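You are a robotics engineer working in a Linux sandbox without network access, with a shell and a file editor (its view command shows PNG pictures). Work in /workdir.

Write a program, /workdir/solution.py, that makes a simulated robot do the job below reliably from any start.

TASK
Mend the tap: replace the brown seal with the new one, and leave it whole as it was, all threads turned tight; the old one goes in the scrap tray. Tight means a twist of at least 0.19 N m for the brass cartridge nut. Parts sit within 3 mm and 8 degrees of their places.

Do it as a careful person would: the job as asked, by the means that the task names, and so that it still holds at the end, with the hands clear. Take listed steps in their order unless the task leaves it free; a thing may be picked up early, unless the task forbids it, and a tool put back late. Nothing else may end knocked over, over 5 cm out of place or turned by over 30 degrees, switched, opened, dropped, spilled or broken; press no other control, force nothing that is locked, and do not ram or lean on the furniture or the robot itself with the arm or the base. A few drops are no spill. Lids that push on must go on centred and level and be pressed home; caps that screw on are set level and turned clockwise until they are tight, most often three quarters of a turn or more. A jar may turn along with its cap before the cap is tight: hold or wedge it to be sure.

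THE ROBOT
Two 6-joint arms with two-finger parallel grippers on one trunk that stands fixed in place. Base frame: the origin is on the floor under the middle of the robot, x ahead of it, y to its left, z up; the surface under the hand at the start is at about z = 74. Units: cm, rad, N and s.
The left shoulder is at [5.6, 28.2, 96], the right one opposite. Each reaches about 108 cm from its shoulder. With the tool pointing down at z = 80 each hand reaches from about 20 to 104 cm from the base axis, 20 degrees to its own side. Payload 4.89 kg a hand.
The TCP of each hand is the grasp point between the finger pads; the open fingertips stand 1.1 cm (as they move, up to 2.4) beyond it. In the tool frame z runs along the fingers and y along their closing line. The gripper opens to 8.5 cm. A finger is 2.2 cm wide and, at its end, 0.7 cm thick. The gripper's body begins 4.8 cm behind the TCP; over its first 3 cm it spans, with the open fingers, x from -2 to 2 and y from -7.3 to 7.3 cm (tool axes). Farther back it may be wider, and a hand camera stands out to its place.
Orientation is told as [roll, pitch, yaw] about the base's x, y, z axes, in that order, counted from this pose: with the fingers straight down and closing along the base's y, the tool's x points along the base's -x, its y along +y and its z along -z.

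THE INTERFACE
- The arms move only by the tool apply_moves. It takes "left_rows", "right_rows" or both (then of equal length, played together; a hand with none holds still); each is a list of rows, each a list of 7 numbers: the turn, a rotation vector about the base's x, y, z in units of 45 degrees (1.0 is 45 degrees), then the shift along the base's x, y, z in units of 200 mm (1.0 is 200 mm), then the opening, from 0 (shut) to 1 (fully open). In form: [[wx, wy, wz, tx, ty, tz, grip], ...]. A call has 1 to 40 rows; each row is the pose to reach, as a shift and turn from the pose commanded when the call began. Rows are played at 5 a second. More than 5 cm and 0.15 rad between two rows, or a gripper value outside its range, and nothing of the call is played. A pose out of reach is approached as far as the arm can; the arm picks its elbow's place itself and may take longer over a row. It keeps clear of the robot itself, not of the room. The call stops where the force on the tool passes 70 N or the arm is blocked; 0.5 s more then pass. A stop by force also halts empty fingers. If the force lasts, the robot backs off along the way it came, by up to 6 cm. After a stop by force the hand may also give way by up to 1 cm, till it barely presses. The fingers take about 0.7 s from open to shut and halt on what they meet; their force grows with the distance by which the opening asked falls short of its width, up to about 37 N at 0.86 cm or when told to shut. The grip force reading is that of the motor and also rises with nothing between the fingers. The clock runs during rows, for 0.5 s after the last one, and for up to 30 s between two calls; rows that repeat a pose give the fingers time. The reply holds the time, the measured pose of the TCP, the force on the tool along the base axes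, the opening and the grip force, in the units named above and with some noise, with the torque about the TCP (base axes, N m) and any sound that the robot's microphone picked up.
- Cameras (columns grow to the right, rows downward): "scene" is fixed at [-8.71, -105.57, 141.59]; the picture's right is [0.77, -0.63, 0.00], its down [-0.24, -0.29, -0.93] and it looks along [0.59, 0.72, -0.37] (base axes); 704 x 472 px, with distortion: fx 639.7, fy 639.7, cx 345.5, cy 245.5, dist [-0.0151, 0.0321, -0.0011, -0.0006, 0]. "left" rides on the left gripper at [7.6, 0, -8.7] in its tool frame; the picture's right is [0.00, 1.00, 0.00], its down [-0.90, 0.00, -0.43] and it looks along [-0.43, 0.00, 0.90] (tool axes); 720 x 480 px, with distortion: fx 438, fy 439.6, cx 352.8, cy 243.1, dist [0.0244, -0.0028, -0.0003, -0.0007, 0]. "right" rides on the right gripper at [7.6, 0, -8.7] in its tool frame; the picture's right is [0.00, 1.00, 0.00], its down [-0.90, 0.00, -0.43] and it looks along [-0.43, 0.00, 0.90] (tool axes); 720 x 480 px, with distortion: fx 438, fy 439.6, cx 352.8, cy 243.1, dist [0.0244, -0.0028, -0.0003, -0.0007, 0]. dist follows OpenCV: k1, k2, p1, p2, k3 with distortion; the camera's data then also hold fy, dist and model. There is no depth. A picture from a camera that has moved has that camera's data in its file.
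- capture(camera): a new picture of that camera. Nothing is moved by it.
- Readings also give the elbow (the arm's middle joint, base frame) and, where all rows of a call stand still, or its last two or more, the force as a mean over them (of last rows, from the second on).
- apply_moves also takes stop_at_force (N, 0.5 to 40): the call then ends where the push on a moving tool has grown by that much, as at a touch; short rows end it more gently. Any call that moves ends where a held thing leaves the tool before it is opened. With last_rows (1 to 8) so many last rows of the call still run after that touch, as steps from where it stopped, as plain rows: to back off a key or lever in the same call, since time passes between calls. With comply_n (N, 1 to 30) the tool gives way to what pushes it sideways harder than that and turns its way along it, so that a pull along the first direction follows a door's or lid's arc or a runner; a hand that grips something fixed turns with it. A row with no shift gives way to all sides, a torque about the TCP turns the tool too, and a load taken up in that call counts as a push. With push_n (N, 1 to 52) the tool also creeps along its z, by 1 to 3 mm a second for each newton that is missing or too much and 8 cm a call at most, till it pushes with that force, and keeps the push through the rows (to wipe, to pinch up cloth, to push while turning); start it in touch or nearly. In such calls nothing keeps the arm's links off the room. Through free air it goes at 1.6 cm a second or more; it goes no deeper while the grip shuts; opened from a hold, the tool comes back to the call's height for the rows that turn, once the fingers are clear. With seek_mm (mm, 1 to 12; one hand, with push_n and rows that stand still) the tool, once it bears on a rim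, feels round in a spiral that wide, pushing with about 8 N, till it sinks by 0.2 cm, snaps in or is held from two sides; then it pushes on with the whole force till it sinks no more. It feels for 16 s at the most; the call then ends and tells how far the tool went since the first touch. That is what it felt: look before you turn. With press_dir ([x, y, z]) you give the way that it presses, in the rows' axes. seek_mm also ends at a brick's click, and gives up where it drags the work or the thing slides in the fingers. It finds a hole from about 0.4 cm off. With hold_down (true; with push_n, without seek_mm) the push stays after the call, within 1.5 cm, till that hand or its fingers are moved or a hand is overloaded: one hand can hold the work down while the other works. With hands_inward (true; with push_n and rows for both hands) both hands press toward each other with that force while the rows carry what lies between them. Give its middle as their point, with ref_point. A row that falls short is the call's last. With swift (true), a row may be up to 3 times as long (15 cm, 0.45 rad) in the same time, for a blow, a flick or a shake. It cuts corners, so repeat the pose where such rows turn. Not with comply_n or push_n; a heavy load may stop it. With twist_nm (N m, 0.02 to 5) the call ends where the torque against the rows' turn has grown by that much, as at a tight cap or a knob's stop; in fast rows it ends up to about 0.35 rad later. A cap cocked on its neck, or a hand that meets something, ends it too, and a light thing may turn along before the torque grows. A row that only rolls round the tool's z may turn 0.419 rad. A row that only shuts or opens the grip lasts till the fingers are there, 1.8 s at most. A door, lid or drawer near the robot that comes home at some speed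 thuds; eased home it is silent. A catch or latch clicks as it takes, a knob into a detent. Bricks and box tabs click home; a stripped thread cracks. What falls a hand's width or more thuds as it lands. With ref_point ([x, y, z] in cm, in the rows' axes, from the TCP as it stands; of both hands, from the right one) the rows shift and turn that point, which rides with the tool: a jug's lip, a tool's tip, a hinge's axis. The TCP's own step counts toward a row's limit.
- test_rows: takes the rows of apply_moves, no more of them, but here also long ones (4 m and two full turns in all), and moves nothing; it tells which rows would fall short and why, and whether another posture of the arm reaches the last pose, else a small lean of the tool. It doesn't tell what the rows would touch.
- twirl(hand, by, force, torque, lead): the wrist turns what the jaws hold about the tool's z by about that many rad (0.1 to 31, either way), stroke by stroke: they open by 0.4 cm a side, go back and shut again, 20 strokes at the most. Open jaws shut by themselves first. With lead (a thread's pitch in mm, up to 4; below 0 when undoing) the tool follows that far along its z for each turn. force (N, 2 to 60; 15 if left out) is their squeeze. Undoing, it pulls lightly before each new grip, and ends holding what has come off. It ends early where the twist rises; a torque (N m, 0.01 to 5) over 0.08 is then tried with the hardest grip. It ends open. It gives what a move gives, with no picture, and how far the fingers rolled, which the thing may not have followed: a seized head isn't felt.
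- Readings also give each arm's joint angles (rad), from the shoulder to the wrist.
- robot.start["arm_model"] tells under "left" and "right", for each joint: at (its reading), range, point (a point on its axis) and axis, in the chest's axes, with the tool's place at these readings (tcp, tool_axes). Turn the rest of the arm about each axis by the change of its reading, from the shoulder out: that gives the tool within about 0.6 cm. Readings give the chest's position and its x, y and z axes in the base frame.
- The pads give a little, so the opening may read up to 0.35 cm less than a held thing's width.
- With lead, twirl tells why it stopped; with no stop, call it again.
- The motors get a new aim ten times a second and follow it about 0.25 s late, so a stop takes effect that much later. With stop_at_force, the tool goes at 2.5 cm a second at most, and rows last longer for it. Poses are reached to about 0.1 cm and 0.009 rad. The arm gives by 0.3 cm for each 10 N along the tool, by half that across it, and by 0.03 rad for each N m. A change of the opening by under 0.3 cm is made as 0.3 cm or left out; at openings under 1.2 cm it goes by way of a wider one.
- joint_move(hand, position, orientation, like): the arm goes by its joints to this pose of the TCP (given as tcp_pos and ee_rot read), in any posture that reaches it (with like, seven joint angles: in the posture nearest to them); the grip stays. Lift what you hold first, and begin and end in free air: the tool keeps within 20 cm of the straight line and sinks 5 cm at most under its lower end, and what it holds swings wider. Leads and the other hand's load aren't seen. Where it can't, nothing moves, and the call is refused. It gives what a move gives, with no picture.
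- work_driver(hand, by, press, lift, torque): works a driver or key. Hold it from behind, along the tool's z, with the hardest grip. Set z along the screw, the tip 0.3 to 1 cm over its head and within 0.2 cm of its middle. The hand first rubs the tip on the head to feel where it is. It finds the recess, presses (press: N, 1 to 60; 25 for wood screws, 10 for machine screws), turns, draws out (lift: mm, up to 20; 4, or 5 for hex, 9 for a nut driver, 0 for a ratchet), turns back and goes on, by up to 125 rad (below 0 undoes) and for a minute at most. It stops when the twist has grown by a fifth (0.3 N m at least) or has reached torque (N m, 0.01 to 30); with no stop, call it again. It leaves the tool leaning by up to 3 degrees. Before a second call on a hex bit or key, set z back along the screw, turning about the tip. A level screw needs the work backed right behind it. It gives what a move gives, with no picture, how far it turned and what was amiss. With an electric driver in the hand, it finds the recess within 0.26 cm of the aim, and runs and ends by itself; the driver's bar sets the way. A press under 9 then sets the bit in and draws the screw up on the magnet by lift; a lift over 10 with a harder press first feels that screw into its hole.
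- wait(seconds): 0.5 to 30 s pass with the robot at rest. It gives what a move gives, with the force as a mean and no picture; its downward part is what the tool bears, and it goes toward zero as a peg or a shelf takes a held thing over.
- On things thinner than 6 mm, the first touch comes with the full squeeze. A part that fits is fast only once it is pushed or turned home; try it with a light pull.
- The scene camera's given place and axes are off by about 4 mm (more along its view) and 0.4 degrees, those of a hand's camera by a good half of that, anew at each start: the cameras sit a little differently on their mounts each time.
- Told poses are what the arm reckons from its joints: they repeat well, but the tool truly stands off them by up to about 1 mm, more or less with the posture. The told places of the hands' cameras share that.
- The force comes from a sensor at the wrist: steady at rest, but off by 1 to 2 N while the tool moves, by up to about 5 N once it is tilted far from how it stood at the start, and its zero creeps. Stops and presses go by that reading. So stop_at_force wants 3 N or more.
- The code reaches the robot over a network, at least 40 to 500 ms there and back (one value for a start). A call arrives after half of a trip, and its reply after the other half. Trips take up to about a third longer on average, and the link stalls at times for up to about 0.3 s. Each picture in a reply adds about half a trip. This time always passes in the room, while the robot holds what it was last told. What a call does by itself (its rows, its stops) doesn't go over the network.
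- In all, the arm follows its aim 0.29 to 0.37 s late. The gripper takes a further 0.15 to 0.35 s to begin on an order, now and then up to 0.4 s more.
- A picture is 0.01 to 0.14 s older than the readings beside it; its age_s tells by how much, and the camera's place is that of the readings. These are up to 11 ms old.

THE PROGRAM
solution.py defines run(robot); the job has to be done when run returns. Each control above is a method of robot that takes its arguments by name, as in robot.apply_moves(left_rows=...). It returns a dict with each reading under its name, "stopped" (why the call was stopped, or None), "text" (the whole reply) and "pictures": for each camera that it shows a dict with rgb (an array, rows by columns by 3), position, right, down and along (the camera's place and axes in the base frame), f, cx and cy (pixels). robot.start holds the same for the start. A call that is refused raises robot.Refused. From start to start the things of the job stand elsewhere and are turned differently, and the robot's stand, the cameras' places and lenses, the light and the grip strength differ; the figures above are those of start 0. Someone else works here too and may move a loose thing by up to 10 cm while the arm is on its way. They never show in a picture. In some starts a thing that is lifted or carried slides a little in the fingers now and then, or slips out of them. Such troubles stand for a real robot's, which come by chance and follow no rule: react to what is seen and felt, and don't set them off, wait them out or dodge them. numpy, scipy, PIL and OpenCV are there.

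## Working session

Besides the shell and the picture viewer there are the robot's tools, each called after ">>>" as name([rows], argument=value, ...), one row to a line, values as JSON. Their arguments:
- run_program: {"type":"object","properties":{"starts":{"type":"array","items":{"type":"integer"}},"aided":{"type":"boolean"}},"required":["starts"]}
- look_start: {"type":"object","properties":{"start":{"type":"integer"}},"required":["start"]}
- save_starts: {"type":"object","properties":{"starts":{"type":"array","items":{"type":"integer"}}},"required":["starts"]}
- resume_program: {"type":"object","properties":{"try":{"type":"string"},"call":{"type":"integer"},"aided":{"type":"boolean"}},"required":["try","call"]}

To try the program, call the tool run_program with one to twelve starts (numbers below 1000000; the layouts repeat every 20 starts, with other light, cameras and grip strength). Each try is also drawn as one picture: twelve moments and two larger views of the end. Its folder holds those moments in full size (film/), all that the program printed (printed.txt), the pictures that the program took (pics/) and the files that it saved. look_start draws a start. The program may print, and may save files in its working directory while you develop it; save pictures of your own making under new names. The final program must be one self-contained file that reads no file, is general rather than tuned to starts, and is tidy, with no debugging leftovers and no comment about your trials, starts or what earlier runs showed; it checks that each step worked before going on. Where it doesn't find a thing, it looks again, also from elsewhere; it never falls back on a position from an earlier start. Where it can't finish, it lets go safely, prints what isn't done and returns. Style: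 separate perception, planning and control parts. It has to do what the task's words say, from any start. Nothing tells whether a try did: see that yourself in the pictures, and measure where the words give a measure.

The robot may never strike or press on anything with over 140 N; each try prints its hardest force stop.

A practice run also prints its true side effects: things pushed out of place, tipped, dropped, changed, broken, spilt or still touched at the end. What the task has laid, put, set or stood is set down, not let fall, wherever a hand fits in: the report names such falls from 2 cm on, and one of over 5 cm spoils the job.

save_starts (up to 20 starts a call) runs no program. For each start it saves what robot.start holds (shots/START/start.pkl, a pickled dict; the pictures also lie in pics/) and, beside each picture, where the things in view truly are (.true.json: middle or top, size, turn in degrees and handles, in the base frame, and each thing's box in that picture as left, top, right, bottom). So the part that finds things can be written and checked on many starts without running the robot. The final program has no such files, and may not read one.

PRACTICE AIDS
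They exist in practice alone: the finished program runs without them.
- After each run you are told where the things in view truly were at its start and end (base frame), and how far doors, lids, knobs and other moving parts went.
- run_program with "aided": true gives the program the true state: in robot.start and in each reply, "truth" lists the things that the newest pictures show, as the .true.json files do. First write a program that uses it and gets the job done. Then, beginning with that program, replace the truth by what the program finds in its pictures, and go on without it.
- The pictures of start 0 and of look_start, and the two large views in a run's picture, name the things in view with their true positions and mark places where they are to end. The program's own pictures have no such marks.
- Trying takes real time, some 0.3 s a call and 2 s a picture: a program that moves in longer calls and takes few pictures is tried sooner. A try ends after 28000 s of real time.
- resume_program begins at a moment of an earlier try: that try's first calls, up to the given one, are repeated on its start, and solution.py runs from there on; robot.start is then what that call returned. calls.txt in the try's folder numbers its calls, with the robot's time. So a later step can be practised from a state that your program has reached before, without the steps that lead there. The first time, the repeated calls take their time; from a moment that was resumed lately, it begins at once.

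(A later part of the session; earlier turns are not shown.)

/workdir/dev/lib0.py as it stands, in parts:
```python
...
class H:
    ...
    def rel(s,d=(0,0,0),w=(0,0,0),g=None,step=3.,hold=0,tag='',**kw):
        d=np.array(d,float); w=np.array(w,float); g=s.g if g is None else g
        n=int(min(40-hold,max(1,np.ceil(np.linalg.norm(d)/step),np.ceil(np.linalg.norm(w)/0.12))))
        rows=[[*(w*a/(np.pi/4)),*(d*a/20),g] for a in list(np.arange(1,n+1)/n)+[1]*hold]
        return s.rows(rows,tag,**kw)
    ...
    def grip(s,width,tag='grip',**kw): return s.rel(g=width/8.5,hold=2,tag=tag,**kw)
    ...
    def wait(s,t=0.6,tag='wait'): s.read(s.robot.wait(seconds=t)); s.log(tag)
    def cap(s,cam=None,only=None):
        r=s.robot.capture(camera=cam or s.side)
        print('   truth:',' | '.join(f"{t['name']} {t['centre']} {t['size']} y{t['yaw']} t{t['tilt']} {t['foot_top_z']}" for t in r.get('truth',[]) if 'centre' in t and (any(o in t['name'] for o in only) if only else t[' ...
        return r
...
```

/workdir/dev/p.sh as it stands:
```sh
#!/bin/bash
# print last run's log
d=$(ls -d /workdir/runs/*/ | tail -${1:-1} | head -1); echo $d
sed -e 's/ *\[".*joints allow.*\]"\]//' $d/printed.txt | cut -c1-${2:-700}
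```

```bash
cd /workdir; ls runs/021_start3 runs/021_start3/pics | head -60; tail -30 runs/021_start3/calls.txt | cut -c1-200; dev/p.sh 1 260 | tail -40; ls shots/3 shots/3/pics; cat shots/3/pics/000_right.true.json
```

```text
runs/021_start3:
calls.txt
film
film.png
pics
printed.txt
solution.py

runs/021_start3/pics:
339_right.json
339_right.png
363_right.json
363_right.png
374_right.json
374_right.png
298 653.5 s apply_moves
299 655.3 s apply_moves
300 657.3 s apply_moves
301 658.8 s apply_moves
302 661.3 s apply_moves
303 663.0 s apply_moves
304 663.3 s capture
305 665.1 s apply_moves
306 667.7 s apply_moves
307 669.9 s apply_moves
308 672.0 s apply_moves
309 673.5 s apply_moves
310 677.7 s apply_moves
311 679.6 s apply_moves
312 681.2 s apply_moves
313 683.5 s apply_moves
314 685.2 s apply_moves
315 685.5 s capture
316 687.3 s apply_moves
317 689.9 s apply_moves
318 692.2 s apply_moves
319 694.6 s apply_moves
320 695.9 s apply_moves
321 698.1 s apply_moves
322 699.6 s apply_moves
323 701.1 s apply_moves
324 702.6 s apply_moves
325 704.1 s apply_moves
326 705.6 s apply_moves
327 707.1 s apply_moves
undo   t634.7 z86.61 yaw1.14 f[0.9, 0.8, 0.0] tz0.0 ask0.00 w4.93 gf36.4 [63.0, -1.0, 85.1] tilt0 y154.0 intool[ 0.09 -0.05  1.51] dz-1.51  
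undo   t636.3 z86.61 yaw1.185 f[0.5, 0.9, -0.3] tz-0.01 ask0.00 w4.93 gf36.5 [63.0, -1.0, 85.1] tilt0 y156.0 intool[ 0.09 -0.05  1.51] dz-1.51  
undo   t637.8 z86.61 yaw1.239 f[-1.6, -0.6, 1.5] tz0.0 ask0.00 w4.93 gf36.4 [63.0, -1.0, 85.1] tilt0 y159.0 intool[ 0.09 -0.04  1.51] dz-1.51  
slow   t642.2 z86.6 yaw0.909 f[-0.2, 0.3, -0.5] tz-0.14 ask0.00 w4.93 gf36.4 [63.0, -1.0, 85.0] tilt0 y141.0 intool[ 0.07 -0.07  1.6 ] dz-1.60 stopped in row 19 (right hand): the torque grew by the amount asked; the commanded pose is 
wait   t643.5 z86.6 yaw0.909 f[-0.2, 0.2, -0.7] tz-0.16 ask0.00 w4.93 gf36.5 [63.0, -1.0, 85.0] tilt0 y141.0 intool[ 0.07 -0.07  1.6 ] dz-1.60  
grip   t645.4 z86.6 yaw0.909 f[-0.1, 0.5, -0.7] tz-0.03 ask5.80 w5.82 gf0.1 [63.0, -1.0, 85.0] tilt0 y141.0 intool[ 0.07 -0.07  1.6 ] dz-1.60  
grip   t647.5 z86.61 yaw0.909 f[-0.1, 0.5, -0.9] tz-0.03 ask0.00 w4.93 gf36.7 [63.0, -1.0, 85.0] tilt0 y141.0 intool[ 0.07 -0.07  1.61] dz-1.61  
undo   t649.0 z86.61 yaw0.946 f[2.2, -0.1, -0.1] tz-0.03 ask0.00 w4.93 gf36.2 [63.0, -1.0, 85.0] tilt0 y143.0 intool[ 0.07 -0.07  1.61] dz-1.61  
undo   t650.5 z86.61 yaw0.972 f[1.2, -0.9, 0.6] tz0.0 ask0.00 w4.93 gf36.8 [63.0, -1.0, 85.1] tilt0 y144.0 intool[ 0.07 -0.07  1.51] dz-1.51  
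undo   t652.0 z86.6 yaw1.003 f[-0.3, 0.3, 0.0] tz0.02 ask0.00 w4.93 gf36.4 [63.0, -1.0, 85.1] tilt0 y146.0 intool[ 0.07 -0.07  1.5 ] dz-1.50  
undo   t653.5 z86.6 yaw1.035 f[-0.7, -0.8, -0.7] tz-0.01 ask0.00 w4.93 gf36.5 [63.0, -1.0, 85.1] tilt0 y148.0 intool[ 0.07 -0.06  1.5 ] dz-1.50  
slow   t655.3 z86.59 yaw0.915 f[-0.1, 0.2, 0.5] tz-0.06 ask0.00 w4.93 gf36.5 [63.0, -1.0, 85.0] tilt0 y142.0 intool[ 0.07 -0.08  1.59] dz-1.59 stopped in row 5 (right hand): the torque grew by the amount asked; the commanded pose is  
grip   t657.3 z86.59 yaw0.92 f[-0.2, 0.0, 0.4] tz-0.02 ask6.20 w6.24 gf0.0 [63.0, -1.0, 85.0] tilt0 y143.0 intool[ 0.07 -0.08  1.59] dz-1.59  
       t658.8 z95.61 yaw0.92 f[0.0, 0.1, -0.2] tz-0.03 ask6.20 w6.24 gf0.1 [63.0, -1.0, 85.0] tilt0 y143.0 intool[ 0.11 -0.08 10.61] dz-10.61  
           t661.3 p[65.98, -18.02, 94.99] e[-0.001, 0.002, 0.004] f[0.2, 0.1, 0.0] t[-0.03, -0.02, -0.02] w7.52 gf0.0  
           t663.0 p[65.9, -17.96, 85.02] e[-0.001, 0.002, 0.004] f[-0.5, 0.2, 0.5] t[-0.07, -0.12, -0.01] w7.52 gf0.0  
   truth: chrome dome [65.9, -18.0, 75.8] [5.6, 5.6, 3.6] y-90.0 t0 [74.0, 77.6]
           t665.1 p[65.93, -18.05, 77.01] e[0.0, 0.002, -0.005] f[-0.7, 0.3, 0.7] t[-0.08, -0.15, -0.03] w7.52 gf0.0  
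grip   t667.7 z77.03 yaw-0.005 f[-1.0, 0.1, 0.4] tz-0.02 ask0.00 w5.6 gf36.6 [65.9, -18.1, 75.8] tilt0 y-90.0 intool[ 0.03 -0.08  1.23] dz-1.23  
       t669.9 z94.93 yaw-0.005 f[0.0, -1.0, 0.1] tz-0.04 ask0.00 w5.6 gf36.3 [66.0, -18.1, 93.8] tilt0 y-90.0 intool[-0.03 -0.1   1.13] dz-1.13  
       t672.0 z95.01 yaw0.003 f[0.5, 0.1, -0.5] tz-0.04 ask0.00 w5.6 gf37.1 [63.0, -1.0, 93.8] tilt0 y-90.0 intool[-0.01 -0.05  1.21] dz-1.21  
       t673.5 z91.05 yaw0.004 f[-1.0, 0.2, 0.4] tz-0.01 ask0.00 w5.6 gf36.5 [63.1, -1.0, 89.8] tilt1 y-90.0 intool[-0.1  -0.05  1.25] dz-1.25  
       t677.7 z86.57 yaw0.004 f[-0.6, 0.0, 1.3] tz0.0 ask0.00 w5.6 gf36.3 [63.0, -1.1, 85.4] tilt0 y-90.0 intool[ 0.01 -0.13  1.17] dz-1.17 stopped in row 18 (right hand): the force on the tool changed by as much as was asked; the 
grip   t679.6 z86.57 yaw0.004 f[-0.7, -0.4, 1.0] tz-0.01 ask6.80 w6.75 gf0.0 [63.0, -1.1, 85.4] tilt0 y-90.0 intool[ 0.01 -0.13  1.17] dz-1.17  
       t681.2 z95.55 yaw0.004 f[0.2, -0.3, -0.5] tz-0.05 ask6.80 w6.75 gf0.0 [63.0, -1.1, 85.4] tilt0 y-90.0 intool[ 0.07 -0.15 10.15] dz-10.15  
           t683.5 p[48.01, -13.03, 95.02] e[0.0, -0.002, 0.003] f[-0.2, 0.0, 0.3] t[-0.02, -0.07, -0.03] w6.46 gf0.1  
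           t685.2 p[48.14, -12.95, 84.97] e[-0.004, 0.005, -0.005] f[-0.3, 0.4, 0.4] t[-0.09, -0.09, 0.0] w6.46 gf0.1  
   truth: tap lever [44.7, -13.0, 75.3] [4.4, 11.0, 2.6] y-90.0 t0 [74.0, 76.6]
           t687.3 p[47.96, -13.0, 76.66] e[0.002, -0.003, 0.003] f[-1.3, 0.5, -0.1] t[-0.1, -0.21, -0.02] w6.46 gf0.0  
grip   t689.9 z76.66 yaw0.003 f[-0.9, 0.6, -0.2] tz-0.01 ask0.00 w4.42 gf37.1 [44.7, -13.1, 75.3] tilt0 y-90.0 intool[ 3.26 -0.09  1.35] dz-1.36  
       t692.2 z95.04 yaw-0.005 f[0.2, -0.3, -1.3] tz-0.04 ask0.00 w4.42 gf36.7 [44.8, -13.0, 93.7] tilt0 y-91.0 intool[ 3.27 -0.01  1.35] dz-1.34  
       t694.6 z94.96 yaw0.004 f[-0.2, -0.6, -1.2] tz-0.05 ask0.00 w4.42 gf36.1 [59.7, -1.0, 93.6] tilt0 y-90.0 intool[ 3.26 -0.08  1.35] dz-1.36  
       t695.9 z92.52 yaw-0.005 f[0.3, -0.3, -1.3] tz-0.04 ask0.00 w4.42 gf36.8 [59.8, -1.0, 91.2] tilt0 y-91.0 intool[ 3.21 -0.03  1.33] dz-1.32  
       t698.1 z91.57 yaw-0.005 f[-0.5, 0.2, -1.7] tz-0.02 ask0.00 w4.42 gf36.6 [59.7, -1.0, 90.2] tilt0 y-91.0 intool[ 3.27 -0.02  1.39] dz-1.37 stopped in row 7 (right hand): the force on the tool changed by as much as was asked; the  
       t699.6 z91.43 yaw-0.005 f[-0.3, -0.2, -0.9] tz-0.02 ask0.00 w4.42 gf36.4 [59.7, -1.0, 90.1] tilt0 y-91.0 intool[ 3.27 -0.04  1.34] dz-1.33  
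       t701.1 z91.3 yaw-0.005 f[-0.2, 0.2, -0.5] tz-0.03 ask0.00 w4.42 gf36.1 [59.7, -1.0, 89.9] tilt0 y-91.0 intool[ 3.27 -0.04  1.41] dz-1.40  
       t702.6 z91.18 yaw-0.005 f[-0.1, 0.5, -0.1] tz-0.03 ask0.00 w4.42 gf36.4 [59.7, -1.0, 89.8] tilt0 y-91.0 intool[ 3.28 -0.05  1.39] dz-1.38  
       t704.1 z91.07 yaw-0.005 f[0.1, -0.2, -0.4] tz-0.02 ask0.00 w4.42 gf36.6 [59.7, -1.0, 89.7] tilt0 y-91.0 intool[ 3.27 -0.04  1.38] dz-1.37  
       t705.6 z90.92 yaw-0.005 f[0.1, -0.1, -0.6] tz-0.03 ask0.00 w4.42 gf36.9 [59.7, -1.0, 89.5] tilt0 y-91.0 intool[ 3.25 -0.03  1.43] dz-1.42  
       t707.1 z90.75 yaw-0.005 f[0.2, 0.1, -1.1] tz-0.02 ask0.00 w4.42 gf37.2 [59.7, -1.0, 89.4] tilt0 y-91.0 intool[ 3.26 -0.04  1.36] dz-1.35  
shots/3:
pics
start.pkl

shots/3/pics:
000_left.json
000_left.png
000_left.true.json
000_right.json
000_right.png
000_right.true.json
000_scene.json
000_scene.png
000_scene.true.json
{"time_s": 0.0, "things": [{"name": "new seal", "centre": [53.5, -27.1, 75.7], "size": [5.3, 5.3, 0.7], "yaw": -123.0, "tilt": 0, "foot_top_z": [75.4, 76.1], "box": [243, 99, 301, 157]}, {"name": "chrome spout", "centre": [60.0, 2.6, 81.0], "size": [5.2, 14.4, 3.5], "yaw": -140.0, "tilt": 1, "foot_top_z": [79.1, 82.9], "box": [515, 154, 686, 263]}, {"name": "white bearing ring", "centre": [63.0, -1.0, 83.2], "size": [5.2, 5.2, 0.7], "yaw": -90.0, "tilt": 1, "foot_top_z": [82.8, 83.6], "box": [529, 225, 575, 255]}, {"name": "chrome dome", "centre": [63.0, -1.0, 85.4], "size": [5.6, 5.6, 3.6], "yaw": -90.0, "tilt": 0, "foot_top_z": [83.5, 87.2], "box": [529, 227, 595, 300]}, {"name": "tap lever", "centre": [59.7, -1.0, 88.7], "size": [4.4, 11.0, 2.6], "yaw": -90.0, "tilt": 0, "foot_top_z": [87.5, 90.0], "box": [554, 180, 642, 317]}, {"name": "brown seal", "centre": [63.0, -1.0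, 79.0], "size": [5.3, 5.3, 0.7], "yaw": -90.0, "tilt": 1, "foot_top_z": [78.6, 79.4], "box": [512, 207, 563, 254]}, {"name": "scrap tray", "top": [66.0, 29.0, 74.4], "size": [16.4, 11.4], "yaw": -90.0}, {"name": "seal rest", "centre": [53.5, -27.1, 74.7], "size": [9.0, 7.0, 1.4], "yaw": -123.0, "tilt": 0, "foot_top_z": [74.0, 75.4], "box": [217, 67, 332, 179]}, {"name": "scrap tray", "centre": [66.0, 29.0, 75.2], "size": [17.0, 12.0, 2.4], "yaw": -90.0, "tilt": 0, "foot_top_z": [74.0, 76.4], "box": [703, 234, 722, 298]}, {"name": "tap leaflet", "centre": [88.0, -25.1, 87.3], "size": [42.0, 19.3, 26.5], "yaw": -80.0, "tilt": 0, "foot_top_z": [74.0, 100.5], "box": [149, 309, 512, 491]}]}
```

View /workdir/start0/pics/000_right.png

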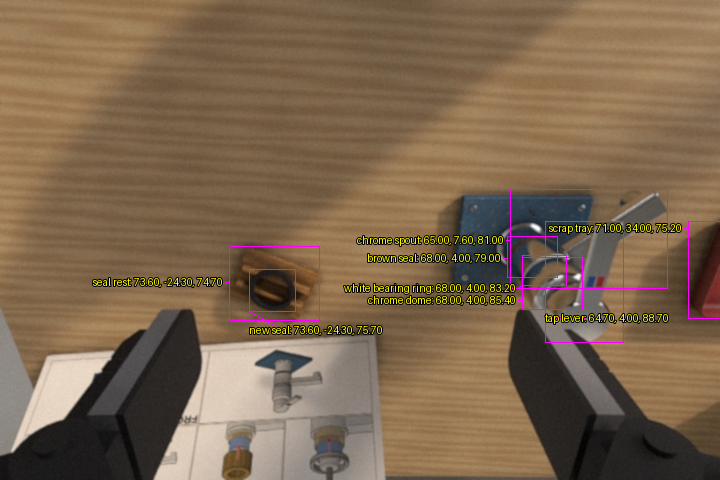

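View /workdir/runs/021_start3/film.png

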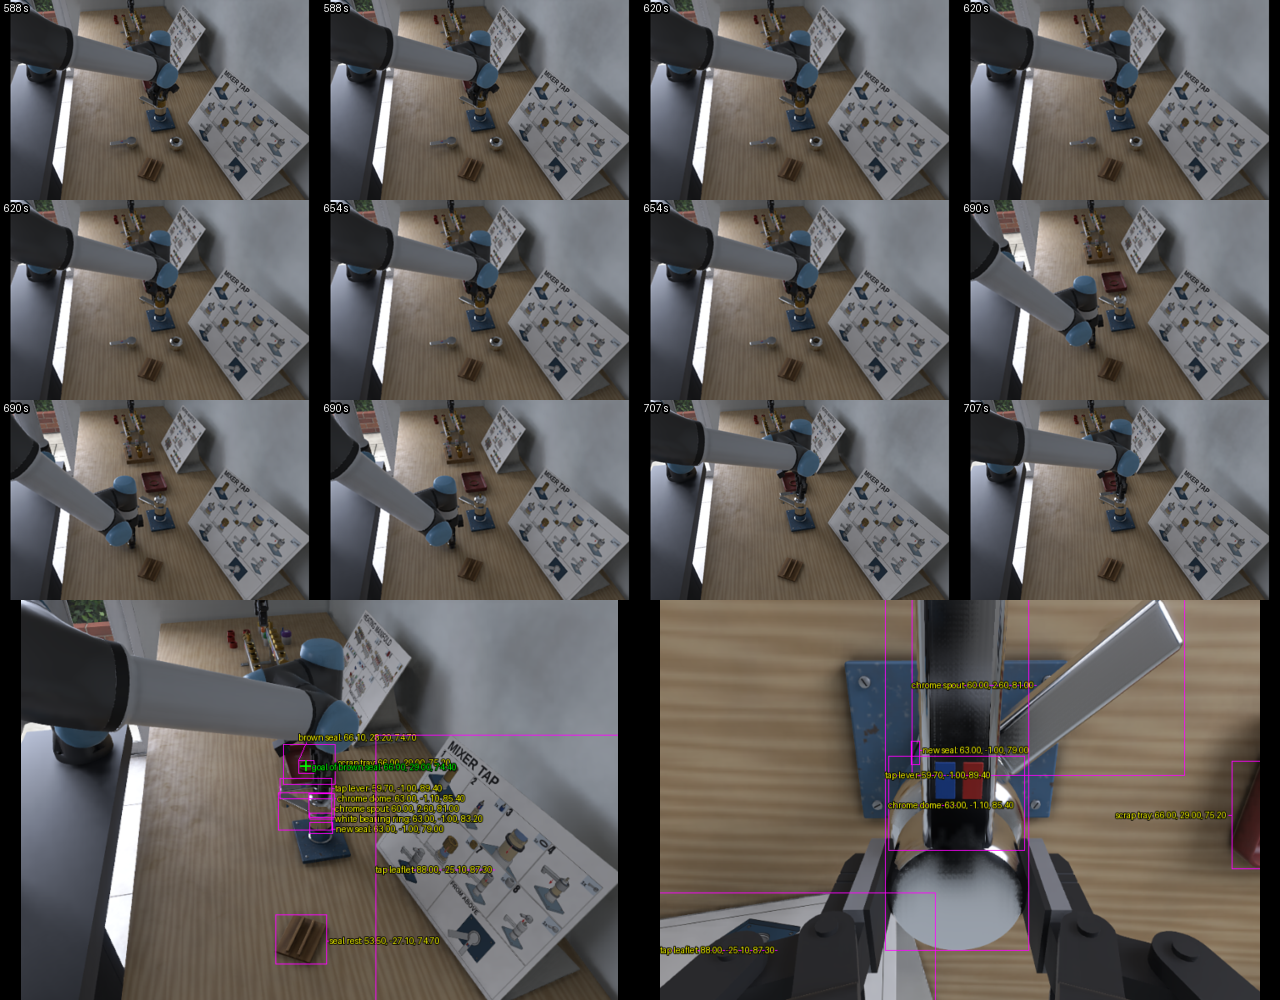

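```bash
cd /workdir; cat > dev/e.py <<'EOF'
def run(robot):
    R=H(robot,'right'); L=H(robot,'left')
    R.watch='lever'
    R.cap(only=['lever'])
    for k in range(16):
        R.rel([0,0,-0.12],hold=2)
        if R.f[2]>30: break
    R.wait(1)
    for k in range(14):
        R.rel([0,0,0.1],hold=2,tag='up')
        if R.f[2]<-4: break
    R.rel([0,0,-0.1],hold=2)
    R.grip(6.5)
    R.rel([0,0,8])
EOF
cat dev/lib0.py dev/e.py > solution.py
```

```text
(no output)
```

>>> resume_program(try="021_start3", call=327, aided=true)

```text
start 3: the program ran to its end; ended at 759 s after 34 calls; force stops 0; side effects: none; picture: runs/022_start3/film.png
truly, at the start (base frame, cm): new seal middle [53.5, -27.1, 75.7], turned -123.0 degrees; chrome spout middle [60.0, 2.6, 81.0], turned -140.0 degrees; white bearing ring middle [63.0, -1.0, 83.2], turned -90.0 degrees; chrome dome middle [63.0, -1.0, 85.4], turned -90.0 degrees; tap lever middle [59.7, -1.0, 88.7], turned -90.0 degrees; brown seal middle [63.0, -1.0, 79.0], turned -90.0 degrees; scrap tray top [66.0, 29.0, 74.4], turned -90.0 degrees; seal rest middle [53.5, -27.1, 74.7], turned -123.0 degrees; scrap tray middle [66.0, 29.0, 75.2], turned -90.0 degrees; tap leaflet middle [88.0, -25.1, 87.3], turned -80.0 degrees
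truly, at the end (base frame, cm): new seal middle [63.0, -1.0, 79.0], turned -122.0 degrees; chrome spout middle [60.0, 2.6, 81.0], turned -140.0 degrees; white bearing ring middle [63.0, -1.0, 83.2], turned -90.0 degrees; chrome dome middle [63.0, -1.1, 85.4], turned -90.0 degrees; tap lever middle [59.7, -1.0, 88.7], turned -91.0 degrees; brown seal middle [66.1, 28.2, 74.7], turned -90.0 degrees; scrap tray top [66.0, 29.0, 74.4], turned -90.0 degrees; flow meter middle [56.2, 55.9, 79.3], turned -90.0 degrees; brass air vent middle [62.6, 55.9, 79.1], turned -90.0 degrees; flow meter middle [56.2, 62.5, 79.3], turned -90.0 degrees; brass air vent middle [62.6, 62.5, 79.1], turned -90.0 degrees; dial thermometer middle [69.2, 58.5, 77.8], turned -90.0 degrees; seal rest middle [53.5, -27.1, 74.7], turned -123.0 degrees; flow meter middle [56.2, 69.1, 79.3], turned -90.0 degrees; flow meter middle [62.6, 69.1, 79.3], turned -90.0 degrees; dial thermometer middle [69.2, 66.5, 77.8], turned -90.0 degrees
-91.0 intool[ 3.29 -0.11  1.  ] dz-1.01  
wait   t733.6 z89.81 yaw-0.004 f[-3.0, 0.4, 21.3] tz0.0 ask0.00 w4.42 gf36.9 [59.7, -1.0, 88.8] tilt0 y-91.0 intool[ 3.29 -0.11  1.  ] dz-1.01  
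up     t735.2 z89.81 yaw-0.004 f[-3.0, 0.5, 19.6] tz0.0 ask0.00 w4.42 gf36.5 [59.7, -1.0, 88.8] tilt0 y-91.0 intool[ 3.29 -0.11  1.  ] dz-1.01  
up     t736.7 z89.81 yaw-0.004 f[-2.6, 0.6, 17.5] tz0.0 ask0.00 w4.42 gf36.9 [59.7, -1.0, 88.8] tilt0 y-91.0 intool[ 3.29 -0.11  1.  ] dz-1.01  
up     t738.2 z89.81 yaw-0.004 f[-1.9, 1.0, 15.6] tz0.0 ask0.00 w4.42 gf37.1 [59.7, -1.0, 88.8] tilt0 y-91.0 intool[ 3.29 -0.11  1.  ] dz-1.01  
up     t739.7 z89.81 yaw-0.004 f[-1.5, 1.2, 13.6] tz0.0 ask0.00 w4.42 gf36.7 [59.7, -1.0, 88.8] tilt0 y-91.0 intool[ 3.29 -0.11  1.  ] dz-1.01  
up     t741.2 z89.81 yaw-0.004 f[-1.2, 1.4, 11.6] tz0.0 ask0.00 w4.42 gf36.7 [59.7, -1.0, 88.8] tilt0 y-91.0 intool[ 3.29 -0.11  1.01] dz-1.01  
up     t742.8 z89.81 yaw-0.004 f[-0.9, 1.7, 9.5] tz0.0 ask0.00 w4.42 gf36.5 [59.7, -1.0, 88.8] tilt0 y-91.0 intool[ 3.29 -0.11  1.01] dz-1.01  
up     t744.3 z89.81 yaw-0.004 f[-0.6, 2.0, 7.2] tz0.01 ask0.00 w4.42 gf36.6 [59.7, -1.0, 88.8] tilt0 y-91.0 intool[ 3.29 -0.11  1.01] dz-1.01  
up     t745.8 z89.81 yaw-0.004 f[0.0, 2.2, 5.3] tz0.0 ask0.00 w4.42 gf35.7 [59.7, -1.0, 88.8] tilt0 y-91.0 intool[ 3.29 -0.11  1.01] dz-1.01  
up     t747.3 z89.81 yaw-0.004 f[0.4, 2.6, 3.3] tz0.0 ask0.00 w4.42 gf36.1 [59.7, -1.0, 88.8] tilt0 y-91.0 intool[ 3.29 -0.11  1.01] dz-1.01  
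up     t748.8 z89.81 yaw-0.004 f[1.0, 3.1, 1.2] tz0.0 ask0.00 w4.42 gf36.7 [59.7, -1.0, 88.8] tilt0 y-91.0 intool[ 3.29 -0.11  1.01] dz-1.01  
up     t750.4 z89.81 yaw-0.004 f[1.4, 3.1, -0.7] tz0.0 ask0.00 w4.42 gf36.5 [59.7, -1.0, 88.8] tilt0 y-91.0 intool[ 3.29 -0.11  1.01] dz-1.01  
up     t751.9 z89.81 yaw-0.004 f[1.7, 3.5, -2.9] tz-0.01 ask0.00 w4.42 gf36.8 [59.7, -1.0, 88.8] tilt0 y-91.0 intool[ 3.29 -0.1   1.01] dz-1.01  
up     t753.4 z89.81 yaw-0.004 f[2.3, 3.6, -5.0] tz0.0 ask0.00 w4.42 gf36.4 [59.7, -1.0, 88.8] tilt0 y-91.0 intool[ 3.28 -0.1   1.01] dz-1.01  
       t754.9 z89.81 yaw-0.004 f[2.1, 3.4, -3.0] tz-0.02 ask0.00 w4.42 gf36.9 [59.7, -1.0, 88.8] tilt0 y-91.0 intool[ 3.28 -0.1   1.02] dz-1.01  
grip   t757.5 z89.81 yaw-0.004 f[-0.2, 0.2, 0.7] tz-0.01 ask6.50 w6.53 gf0.0 [59.7, -1.0, 88.7] tilt0 y-91.0 intool[ 3.28 -0.1   1.11] dz-1.11  
       t759.0 z98.01 yaw-0.003 f[0.1, -0.5, 0.4] tz-0.01 ask6.50 w6.53 gf0.0 [59.7, -1.0, 88.7] tilt0 y-91.0 intool[ 3.29 -0.01  9.32] dz-9.31
```

```bash
cd /workdir; dev/p.sh 1 200 | head -22
```

```text
/workdir/runs/022_start3/
   truth: tap lever [59.7, -1.0, 89.4] [4.4, 11.0, 2.6] y-91.0 t0 [88.1, 90.7]
       t709.1 z90.61 yaw-0.005 f[0.6, 0.1, -0.7] tz-0.04 ask0.00 w4.42 gf36.5 [59.7, -1.0, 89.2] tilt0 y-91.0 intool[ 3.27 -0.04  1.42] dz-1.41  
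       t710.7 z90.47 yaw-0.005 f[0.5, -0.4, -0.7] tz-0.01 ask0.00 w4.42 gf36.3 [59.7, -1.0, 89.1] tilt0 y-91.0 intool[ 3.28 -0.04  1.38] dz-1.37  
       t712.2 z90.3 yaw-0.005 f[0.0, 0.5, -1.3] tz-0.01 ask0.00 w4.42 gf36.7 [59.7, -1.0, 89.0] tilt0 y-91.0 intool[ 3.27 -0.03  1.31] dz-1.30  
       t713.7 z90.25 yaw-0.005 f[0.1, 0.0, 0.4] tz-0.02 ask0.00 w4.42 gf37.0 [59.7, -1.0, 88.9] tilt0 y-91.0 intool[ 3.27 -0.05  1.36] dz-1.35  
       t715.2 z90.25 yaw-0.005 f[-0.1, 0.0, 2.3] tz-0.01 ask0.00 w4.42 gf36.6 [59.7, -1.0, 88.9] tilt0 y-91.0 intool[ 3.27 -0.05  1.36] dz-1.35  
       t716.7 z90.24 yaw-0.005 f[-0.6, -0.3, 4.3] tz-0.01 ask0.00 w4.42 gf36.9 [59.7, -1.0, 88.9] tilt0 y-91.0 intool[ 3.28 -0.06  1.35] dz-1.34  
       t718.2 z90.23 yaw-0.005 f[-1.2, -0.6, 6.4] tz-0.01 ask0.00 w4.42 gf36.5 [59.7, -1.0, 88.9] tilt0 y-91.0 intool[ 3.28 -0.06  1.34] dz-1.33  
       t719.7 z90.23 yaw-0.005 f[-1.4, -1.0, 8.7] tz-0.01 ask0.00 w4.42 gf36.7 [59.7, -1.0, 88.9] tilt0 y-91.0 intool[ 3.28 -0.07  1.34] dz-1.33  
       t721.2 z90.22 yaw-0.005 f[-2.2, -1.4, 12.7] tz0.0 ask0.00 w4.42 gf37.0 [59.8, -1.0, 88.8] tilt0 y-91.0 intool[ 3.19 -0.08  1.43] dz-1.42  
       t722.8 z90.21 yaw-0.005 f[-2.7, -1.5, 14.9] tz-0.02 ask0.00 w4.42 gf36.6 [59.8, -1.0, 88.8] tilt0 y-91.0 intool[ 3.2  -0.09  1.42] dz-1.41  
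       t724.3 z90.21 yaw-0.005 f[-2.3, 0.4, 16.6] tz-0.02 ask0.00 w4.42 gf36.3 [59.8, -1.0, 88.8] tilt0 y-91.0 intool[ 3.2  -0.1   1.41] dz-1.41  
       t725.8 z90.2 yaw-0.005 f[-3.4, -1.8, 18.7] tz-0.01 ask0.00 w4.42 gf37.0 [59.8, -1.0, 88.8] tilt0 y-91.0 intool[ 3.2 -0.1  1.4] dz-1.40  
       t727.3 z90.09 yaw-0.005 f[-4.4, -0.1, 19.4] tz-0.01 ask0.00 w4.42 gf37.1 [59.7, -1.0, 88.8] tilt0 y-91.0 intool[ 3.27 -0.11  1.29] dz-1.29  ['heard: snap']
       t728.8 z90.05 yaw-0.005 f[-6.3, -2.2, 21.0] tz-0.01 ask0.00 w4.42 gf36.9 [59.7, -1.0, 88.8] tilt0 y-91.0 intool[ 3.31 -0.11  1.26] dz-1.25  
       t730.4 z89.93 yaw-0.004 f[-2.9, -0.2, 21.2] tz-0.01 ask0.00 w4.42 gf36.7 [59.7, -1.0, 88.8] tilt0 y-91.0 intool[ 3.29 -0.1   1.12] dz-1.13  
       t731.9 z89.81 yaw-0.004 f[-3.0, 0.3, 21.5] tz0.0 ask0.00 w4.42 gf36.9 [59.7, -1.0, 88.8] tilt0 y-91.0 intool[ 3.29 -0.11  1.  ] dz-1.01  
wait   t733.6 z89.81 yaw-0.004 f[-3.0, 0.4, 21.3] tz0.0 ask0.00 w4.42 gf36.9 [59.7, -1.0, 88.8] tilt0 y-91.0 intool[ 3.29 -0.11  1.  ] dz-1.01  
up     t735.2 z89.81 yaw-0.004 f[-3.0, 0.5, 19.6] tz0.0 ask0.00 w4.42 gf36.5 [59.7, -1.0, 88.8] tilt0 y-91.0 intool[ 3.29 -0.11  1.  ] dz-1.01  
up     t736.7 z89.81 yaw-0.004 f[-2.6, 0.6, 17.5] tz0.0 ask0.00 w4.42 gf36.9 [59.7, -1.0, 88.8] tilt0 y-91.0 intool[ 3.29 -0.11  1.  ] dz-1.01  
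up     t738.2 z89.81 yaw-0.004 f[-1.9, 1.0, 15.6] tz0.0 ask0.00 w4.42 gf37.1 [59.7, -1.0, 88.8] tilt0 y-91.0 intool[ 3.29 -0.11  1.  ] dz-1.01  
```

```bash
cd /workdir; grep -l -i "undo\|roll\|twirl" runs/*/printed.txt; for r in 004 005 006; do echo == $r; sed -e 's/ *\[".*joints allow.*\]"\]//' runs/${r}_start3/printed.txt | cut -c1-250 | head -50; done
```

```text
runs/006_start3/printed.txt
runs/007_start3/printed.txt
runs/008_start3/printed.txt
runs/018_start3/printed.txt
runs/019_start3/printed.txt
runs/020_start3/printed.txt
runs/021_start3/printed.txt
== 004
           t62.6 p[62.98, -1.07, 94.98] e[0.0, -0.005, 0.0] f[0.4, -0.1, -0.6] t[0.0, 0.04, -0.04] w5.6 gf36.9  
           t64.7 p[66.03, -18.01, 95.04] e[0.002, -0.005, 0.0] f[0.6, 0.5, -0.1] t[-0.1, 0.06, -0.02] w5.6 gf37.3  
           t66.8 p[65.96, -17.96, 78.48] e[0.0, -0.005, 0.0] f[0.1, -1.0, -0.3] t[0.13, -0.01, -0.02] w5.6 gf36.8  
           t69.5 p[65.97, -17.94, 77.02] e[0.002, -0.005, 0.0] f[-0.2, 0.6, 0.7] t[-0.09, -0.04, -0.02] w5.6 gf37.1 stopped in row 9 (right hand): the force on the tool changed by as much as was asked; the commanded pose now l 
grip       t71.4 p[65.97, -17.94, 77.02] e[0.002, -0.005, 0.0] f[-0.3, 0.6, 0.4] t[-0.1, -0.03, -0.01] w7.49 gf0.0  
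           t73.5 p[65.94, -17.94, 93.0] e[0.002, -0.005, 0.0] f[0.2, 0.1, -0.5] t[-0.05, 0.02, -0.04] w7.49 gf0.1  
           t75.7 p[63.07, -1.07, 94.02] e[-0.003, 0.002, 0.0] f[0.6, 0.0, 0.0] t[-0.02, 0.07, -0.01] w7.49 gf0.1  
   truth: chrome dome [65.9, -18.0, 75.8] [5.6, 5.6, 3.6] y-90.0 t0 [74.0, 77.6] | blue cartridge [63.0, -1.0, 86.0] [3.5, 3.5, 6.4] y-90.0 t1 [82.8, 89.2] | brass cartridge nut [63.0, -1.0, 85.0] [4.9, 4.9, 3.0] y-90.0 t0 [83.5, 86.5]
   truth: brass cartridge nut [63.0, -1.0, 85.0] [4.9, 4.9, 3.0] y-90.0 t0 [83.5, 86.5]
           t80.7 p[63.0, -0.99, 94.04] e[0.004, -0.002, -1.998] f[0.5, -0.8, 0.4] t[0.09, 0.06, -0.05] w7.49 gf0.1  
           t84.7 p[62.98, -0.98, 86.45] e[0.004, -0.002, -1.997] f[0.0, 0.3, 0.0] t[-0.08, -0.03, -0.01] w6.46 gf0.1  
grip       t86.6 p[62.94, -0.96, 86.45] e[0.001, -0.002, -2.002] f[0.2, 0.1, 0.0] t[-0.03, 0.01, -0.02] w4.93 gf36.4  
turn       t88.1 p[62.94, -0.96, 86.46] e[0.002, -0.002, -1.965] f[0.1, -0.2, 0.0] t[0.01, -0.01, -0.34] w4.93 gf36.0  
turn       t89.6 p[62.94, -0.96, 86.46] e[0.004, -0.002, -1.914] f[0.0, 0.2, 0.0] t[-0.04, -0.04, -0.33] w4.93 gf36.7  
turn       t91.2 p[62.95, -0.96, 86.46] e[0.003, -0.002, -1.861] f[0.0, -0.2, 0.2] t[0.04, -0.06, -0.32] w4.93 gf36.1  
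turn       t92.7 p[62.95, -0.96, 86.46] e[0.003, -0.002, -1.812] f[-0.5, 0.4, 0.0] t[-0.12, -0.28, -0.25] w4.93 gf37.0  
turn       t95.0 p[62.99, -0.97, 86.47] e[0.004, 0.0, -1.307] f[-0.8, -0.4, 0.2] t[-0.01, -0.33, -0.01] w4.93 gf36.2  
turn       t97.3 p[63.02, -0.95, 86.48] e[0.003, -0.002, -0.805] f[0.3, -0.7, -0.2] t[0.25, -0.06, -0.05] w4.93 gf36.7  
turn       t99.6 p[63.05, -0.93, 86.48] e[0.005, -0.002, -0.304] f[4.1, 2.1, 0.1] t[0.28, -0.04, -0.05] w4.93 gf36.5  
turn       t101.9 p[63.05, -0.9, 86.5] e[0.005, -0.002, 0.2] f[1.7, 2.1, 0.3] t[0.29, 0.04, -0.06] w4.93 gf36.6  
turn       t104.3 p[63.03, -0.87, 86.52] e[0.002, 0.0, 0.702] f[0.7, 2.6, 2.3] t[0.48, 0.42, -0.01] w4.93 gf36.7  
turn       t106.6 p[63.0, -0.85, 86.52] e[0.002, -0.002, 1.195] f[0.9, 3.2, 0.4] t[0.15, -0.04, -0.07] w4.93 gf36.6  
turn       t108.9 p[62.97, -0.83, 86.55] e[0.002, -0.003, 1.7] f[1.1, 3.5, 2.7] t[-0.09, 0.03, -0.05] w4.93 gf36.4  
turn       t111.2 p[62.93, -0.84, 86.56] e[0.0, -0.002, 2.201] f[-1.0, 4.1, 2.5] t[-0.1, 0.3, -0.08] w4.93 gf36.6  
turn       t113.5 p[62.92, -0.87, 86.56] e[-0.002, 0.002, 2.702] f[-1.4, 2.9, 1.2] t[0.3, -0.16, 0.0] w4.93 gf36.4  
   truth: brass cartridge nut [63.0, -1.0, 85.2] [4.9, 4.9, 3.0] y179.0 t0 [83.7, 86.7]
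== 005
grip       t116.2 p[62.9, -0.87, 86.55] e[-0.002, 0.002, 2.703] f[0.2, -0.8, -0.2] t[0.1, 0.01, -0.04] w6.24 gf0.0  
           t121.3 p[63.04, -1.09, 86.62] e[-0.002, 0.002, 0.295] f[0.5, -0.7, -0.6] t[0.07, 0.07, -0.01] w6.24 gf0.0  
           t126.3 p[63.05, -1.04, 86.67] e[0.003, -0.005, -2.096] f[0.5, -0.7, 0.0] t[0.07, 0.07, -0.01] w6.24 gf0.0  
grip       t128.2 p[62.91, -0.95, 86.69] e[0.0, -0.007, -2.096] f[-4.0, 0.1, 0.2] t[-0.12, -0.2, 0.02] w4.86 gf36.9  
turn       t130.5 p[62.94, -0.96, 86.71] e[0.0, -0.005, -1.601] f[-3.3, 0.3, -0.1] t[0.04, -0.03, -0.07] w4.86 gf36.4  
turn       t133.0 p[63.01, -0.96, 86.73] e[0.0, -0.005, -1.098] f[-3.5, 0.4, -1.9] t[0.13, -0.12, -0.06] w4.86 gf36.3  
turn       t135.3 p[63.03, -0.94, 86.74] e[0.002, -0.005, -0.597] f[0.6, 3.0, -4.3] t[0.07, -0.09, -0.06] w4.86 gf36.3  
   truth: brass cartridge nut [63.0, -1.0, 85.2] [4.9, 4.9, 3.0] y-95.0 t0 [83.7, 86.7]
turn       t138.0 p[63.05, -0.92, 86.76] e[0.003, -0.005, -0.098] f[1.6, 3.7, -5.7] t[-0.04, 0.1, -0.08] w4.86 gf36.6  
turn       t140.4 p[63.02, -0.88, 86.76] e[0.004, -0.007, 0.399] f[0.6, 4.4, -6.6] t[0.08, -0.14, -0.01] w4.86 gf36.2  
turn       t142.7 p[63.0, -0.85, 86.78] e[0.004, -0.007, 0.899] f[0.8, 2.2, -6.4] t[0.3, -0.11, -0.04] w4.86 gf36.6  
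   truth: brass cartridge nut [63.0, -1.0, 85.2] [4.9, 4.9, 3.0] y-9.0 t0 [83.7, 86.7]
turn       t145.4 p[62.98, -0.83, 86.79] e[0.002, -0.007, 1.401] f[-1.5, 5.4, -7.3] t[0.24, -0.24, -0.06] w4.86 gf36.6  
turn       t147.7 p[62.97, -0.85, 86.79] e[0.002, -0.007, 1.901] f[-1.9, 3.3, -7.0] t[-0.02, -0.05, -0.07] w4.86 gf37.2  
turn       t150.0 p[62.94, -0.87, 86.8] e[0.0, -0.009, 2.403] f[-1.7, 3.4, -6.5] t[0.0, -0.06, -0.05] w4.86 gf36.4  
   truth: brass cartridge nut [63.0, -1.0, 85.3] [4.9, 4.9, 3.0] y77.0 t0 [83.8, 86.8]
== 006
grip       t152.7 p[62.93, -0.86, 86.81] e[0.002, -0.007, 2.403] f[0.0, -0.4, -0.3] t[0.02, -0.02, -0.01] w6.24 gf0.0  
           t157.2 p[63.1, -1.11, 87.15] e[0.005, 0.005, 0.297] f[-0.7, -0.5, -0.1] t[0.05, -0.12, -0.01] w6.24 gf0.0  
twirl      t229.2 p[62.94, -0.92, 87.68] e[-0.009, 0.003, 3.089] f[1.0, -0.6, -0.3] t[0.07, 0.12, -0.02] w7.33 gf0.1  ['fingers rolled: -15.359', 'strokes: 6']
77.36062169075012
grip_width: 8.51
left_grip_force: 0.1
left_joint angles: [-0.147, 0.386, 0.0, 1.894, 2.1, 0.688, -1.799]
left_elbow: [21.88, 43.7, 135.39]
right_tcp_pos: [62.94, -0.92, 87.68]
right_ee_rot: [-0.009, 0.003, 3.089]
right_force: [1.0, -0.6, -0.3]
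right_mean force: [0.92, -0.55, -0.31]
right_torque: [0.07, 0.12, -0.02]
right_grip_width: 7.33
right_grip_force: 0.1
right_joint angles: [0.431, 0.613, 0.0, 1.463, 2.082, 1.566, -2.658]
right_elbow: [27.88, -31.23, 130.81]
chest position: [-0.0, 0.0, 96.0]
chest axes: [[1.0, 0.0, 0.0], [0.0, 1.0, 0.0], [0.0, 0.0, 1.0]]
fingers rolled: -15.359
strokes: 6
   truth: brass cartridge nut [63.0, -1.0, 85.6] [4.9, 4.9, 3.0] y-124.0 t0 [84.1, 87.1]
```

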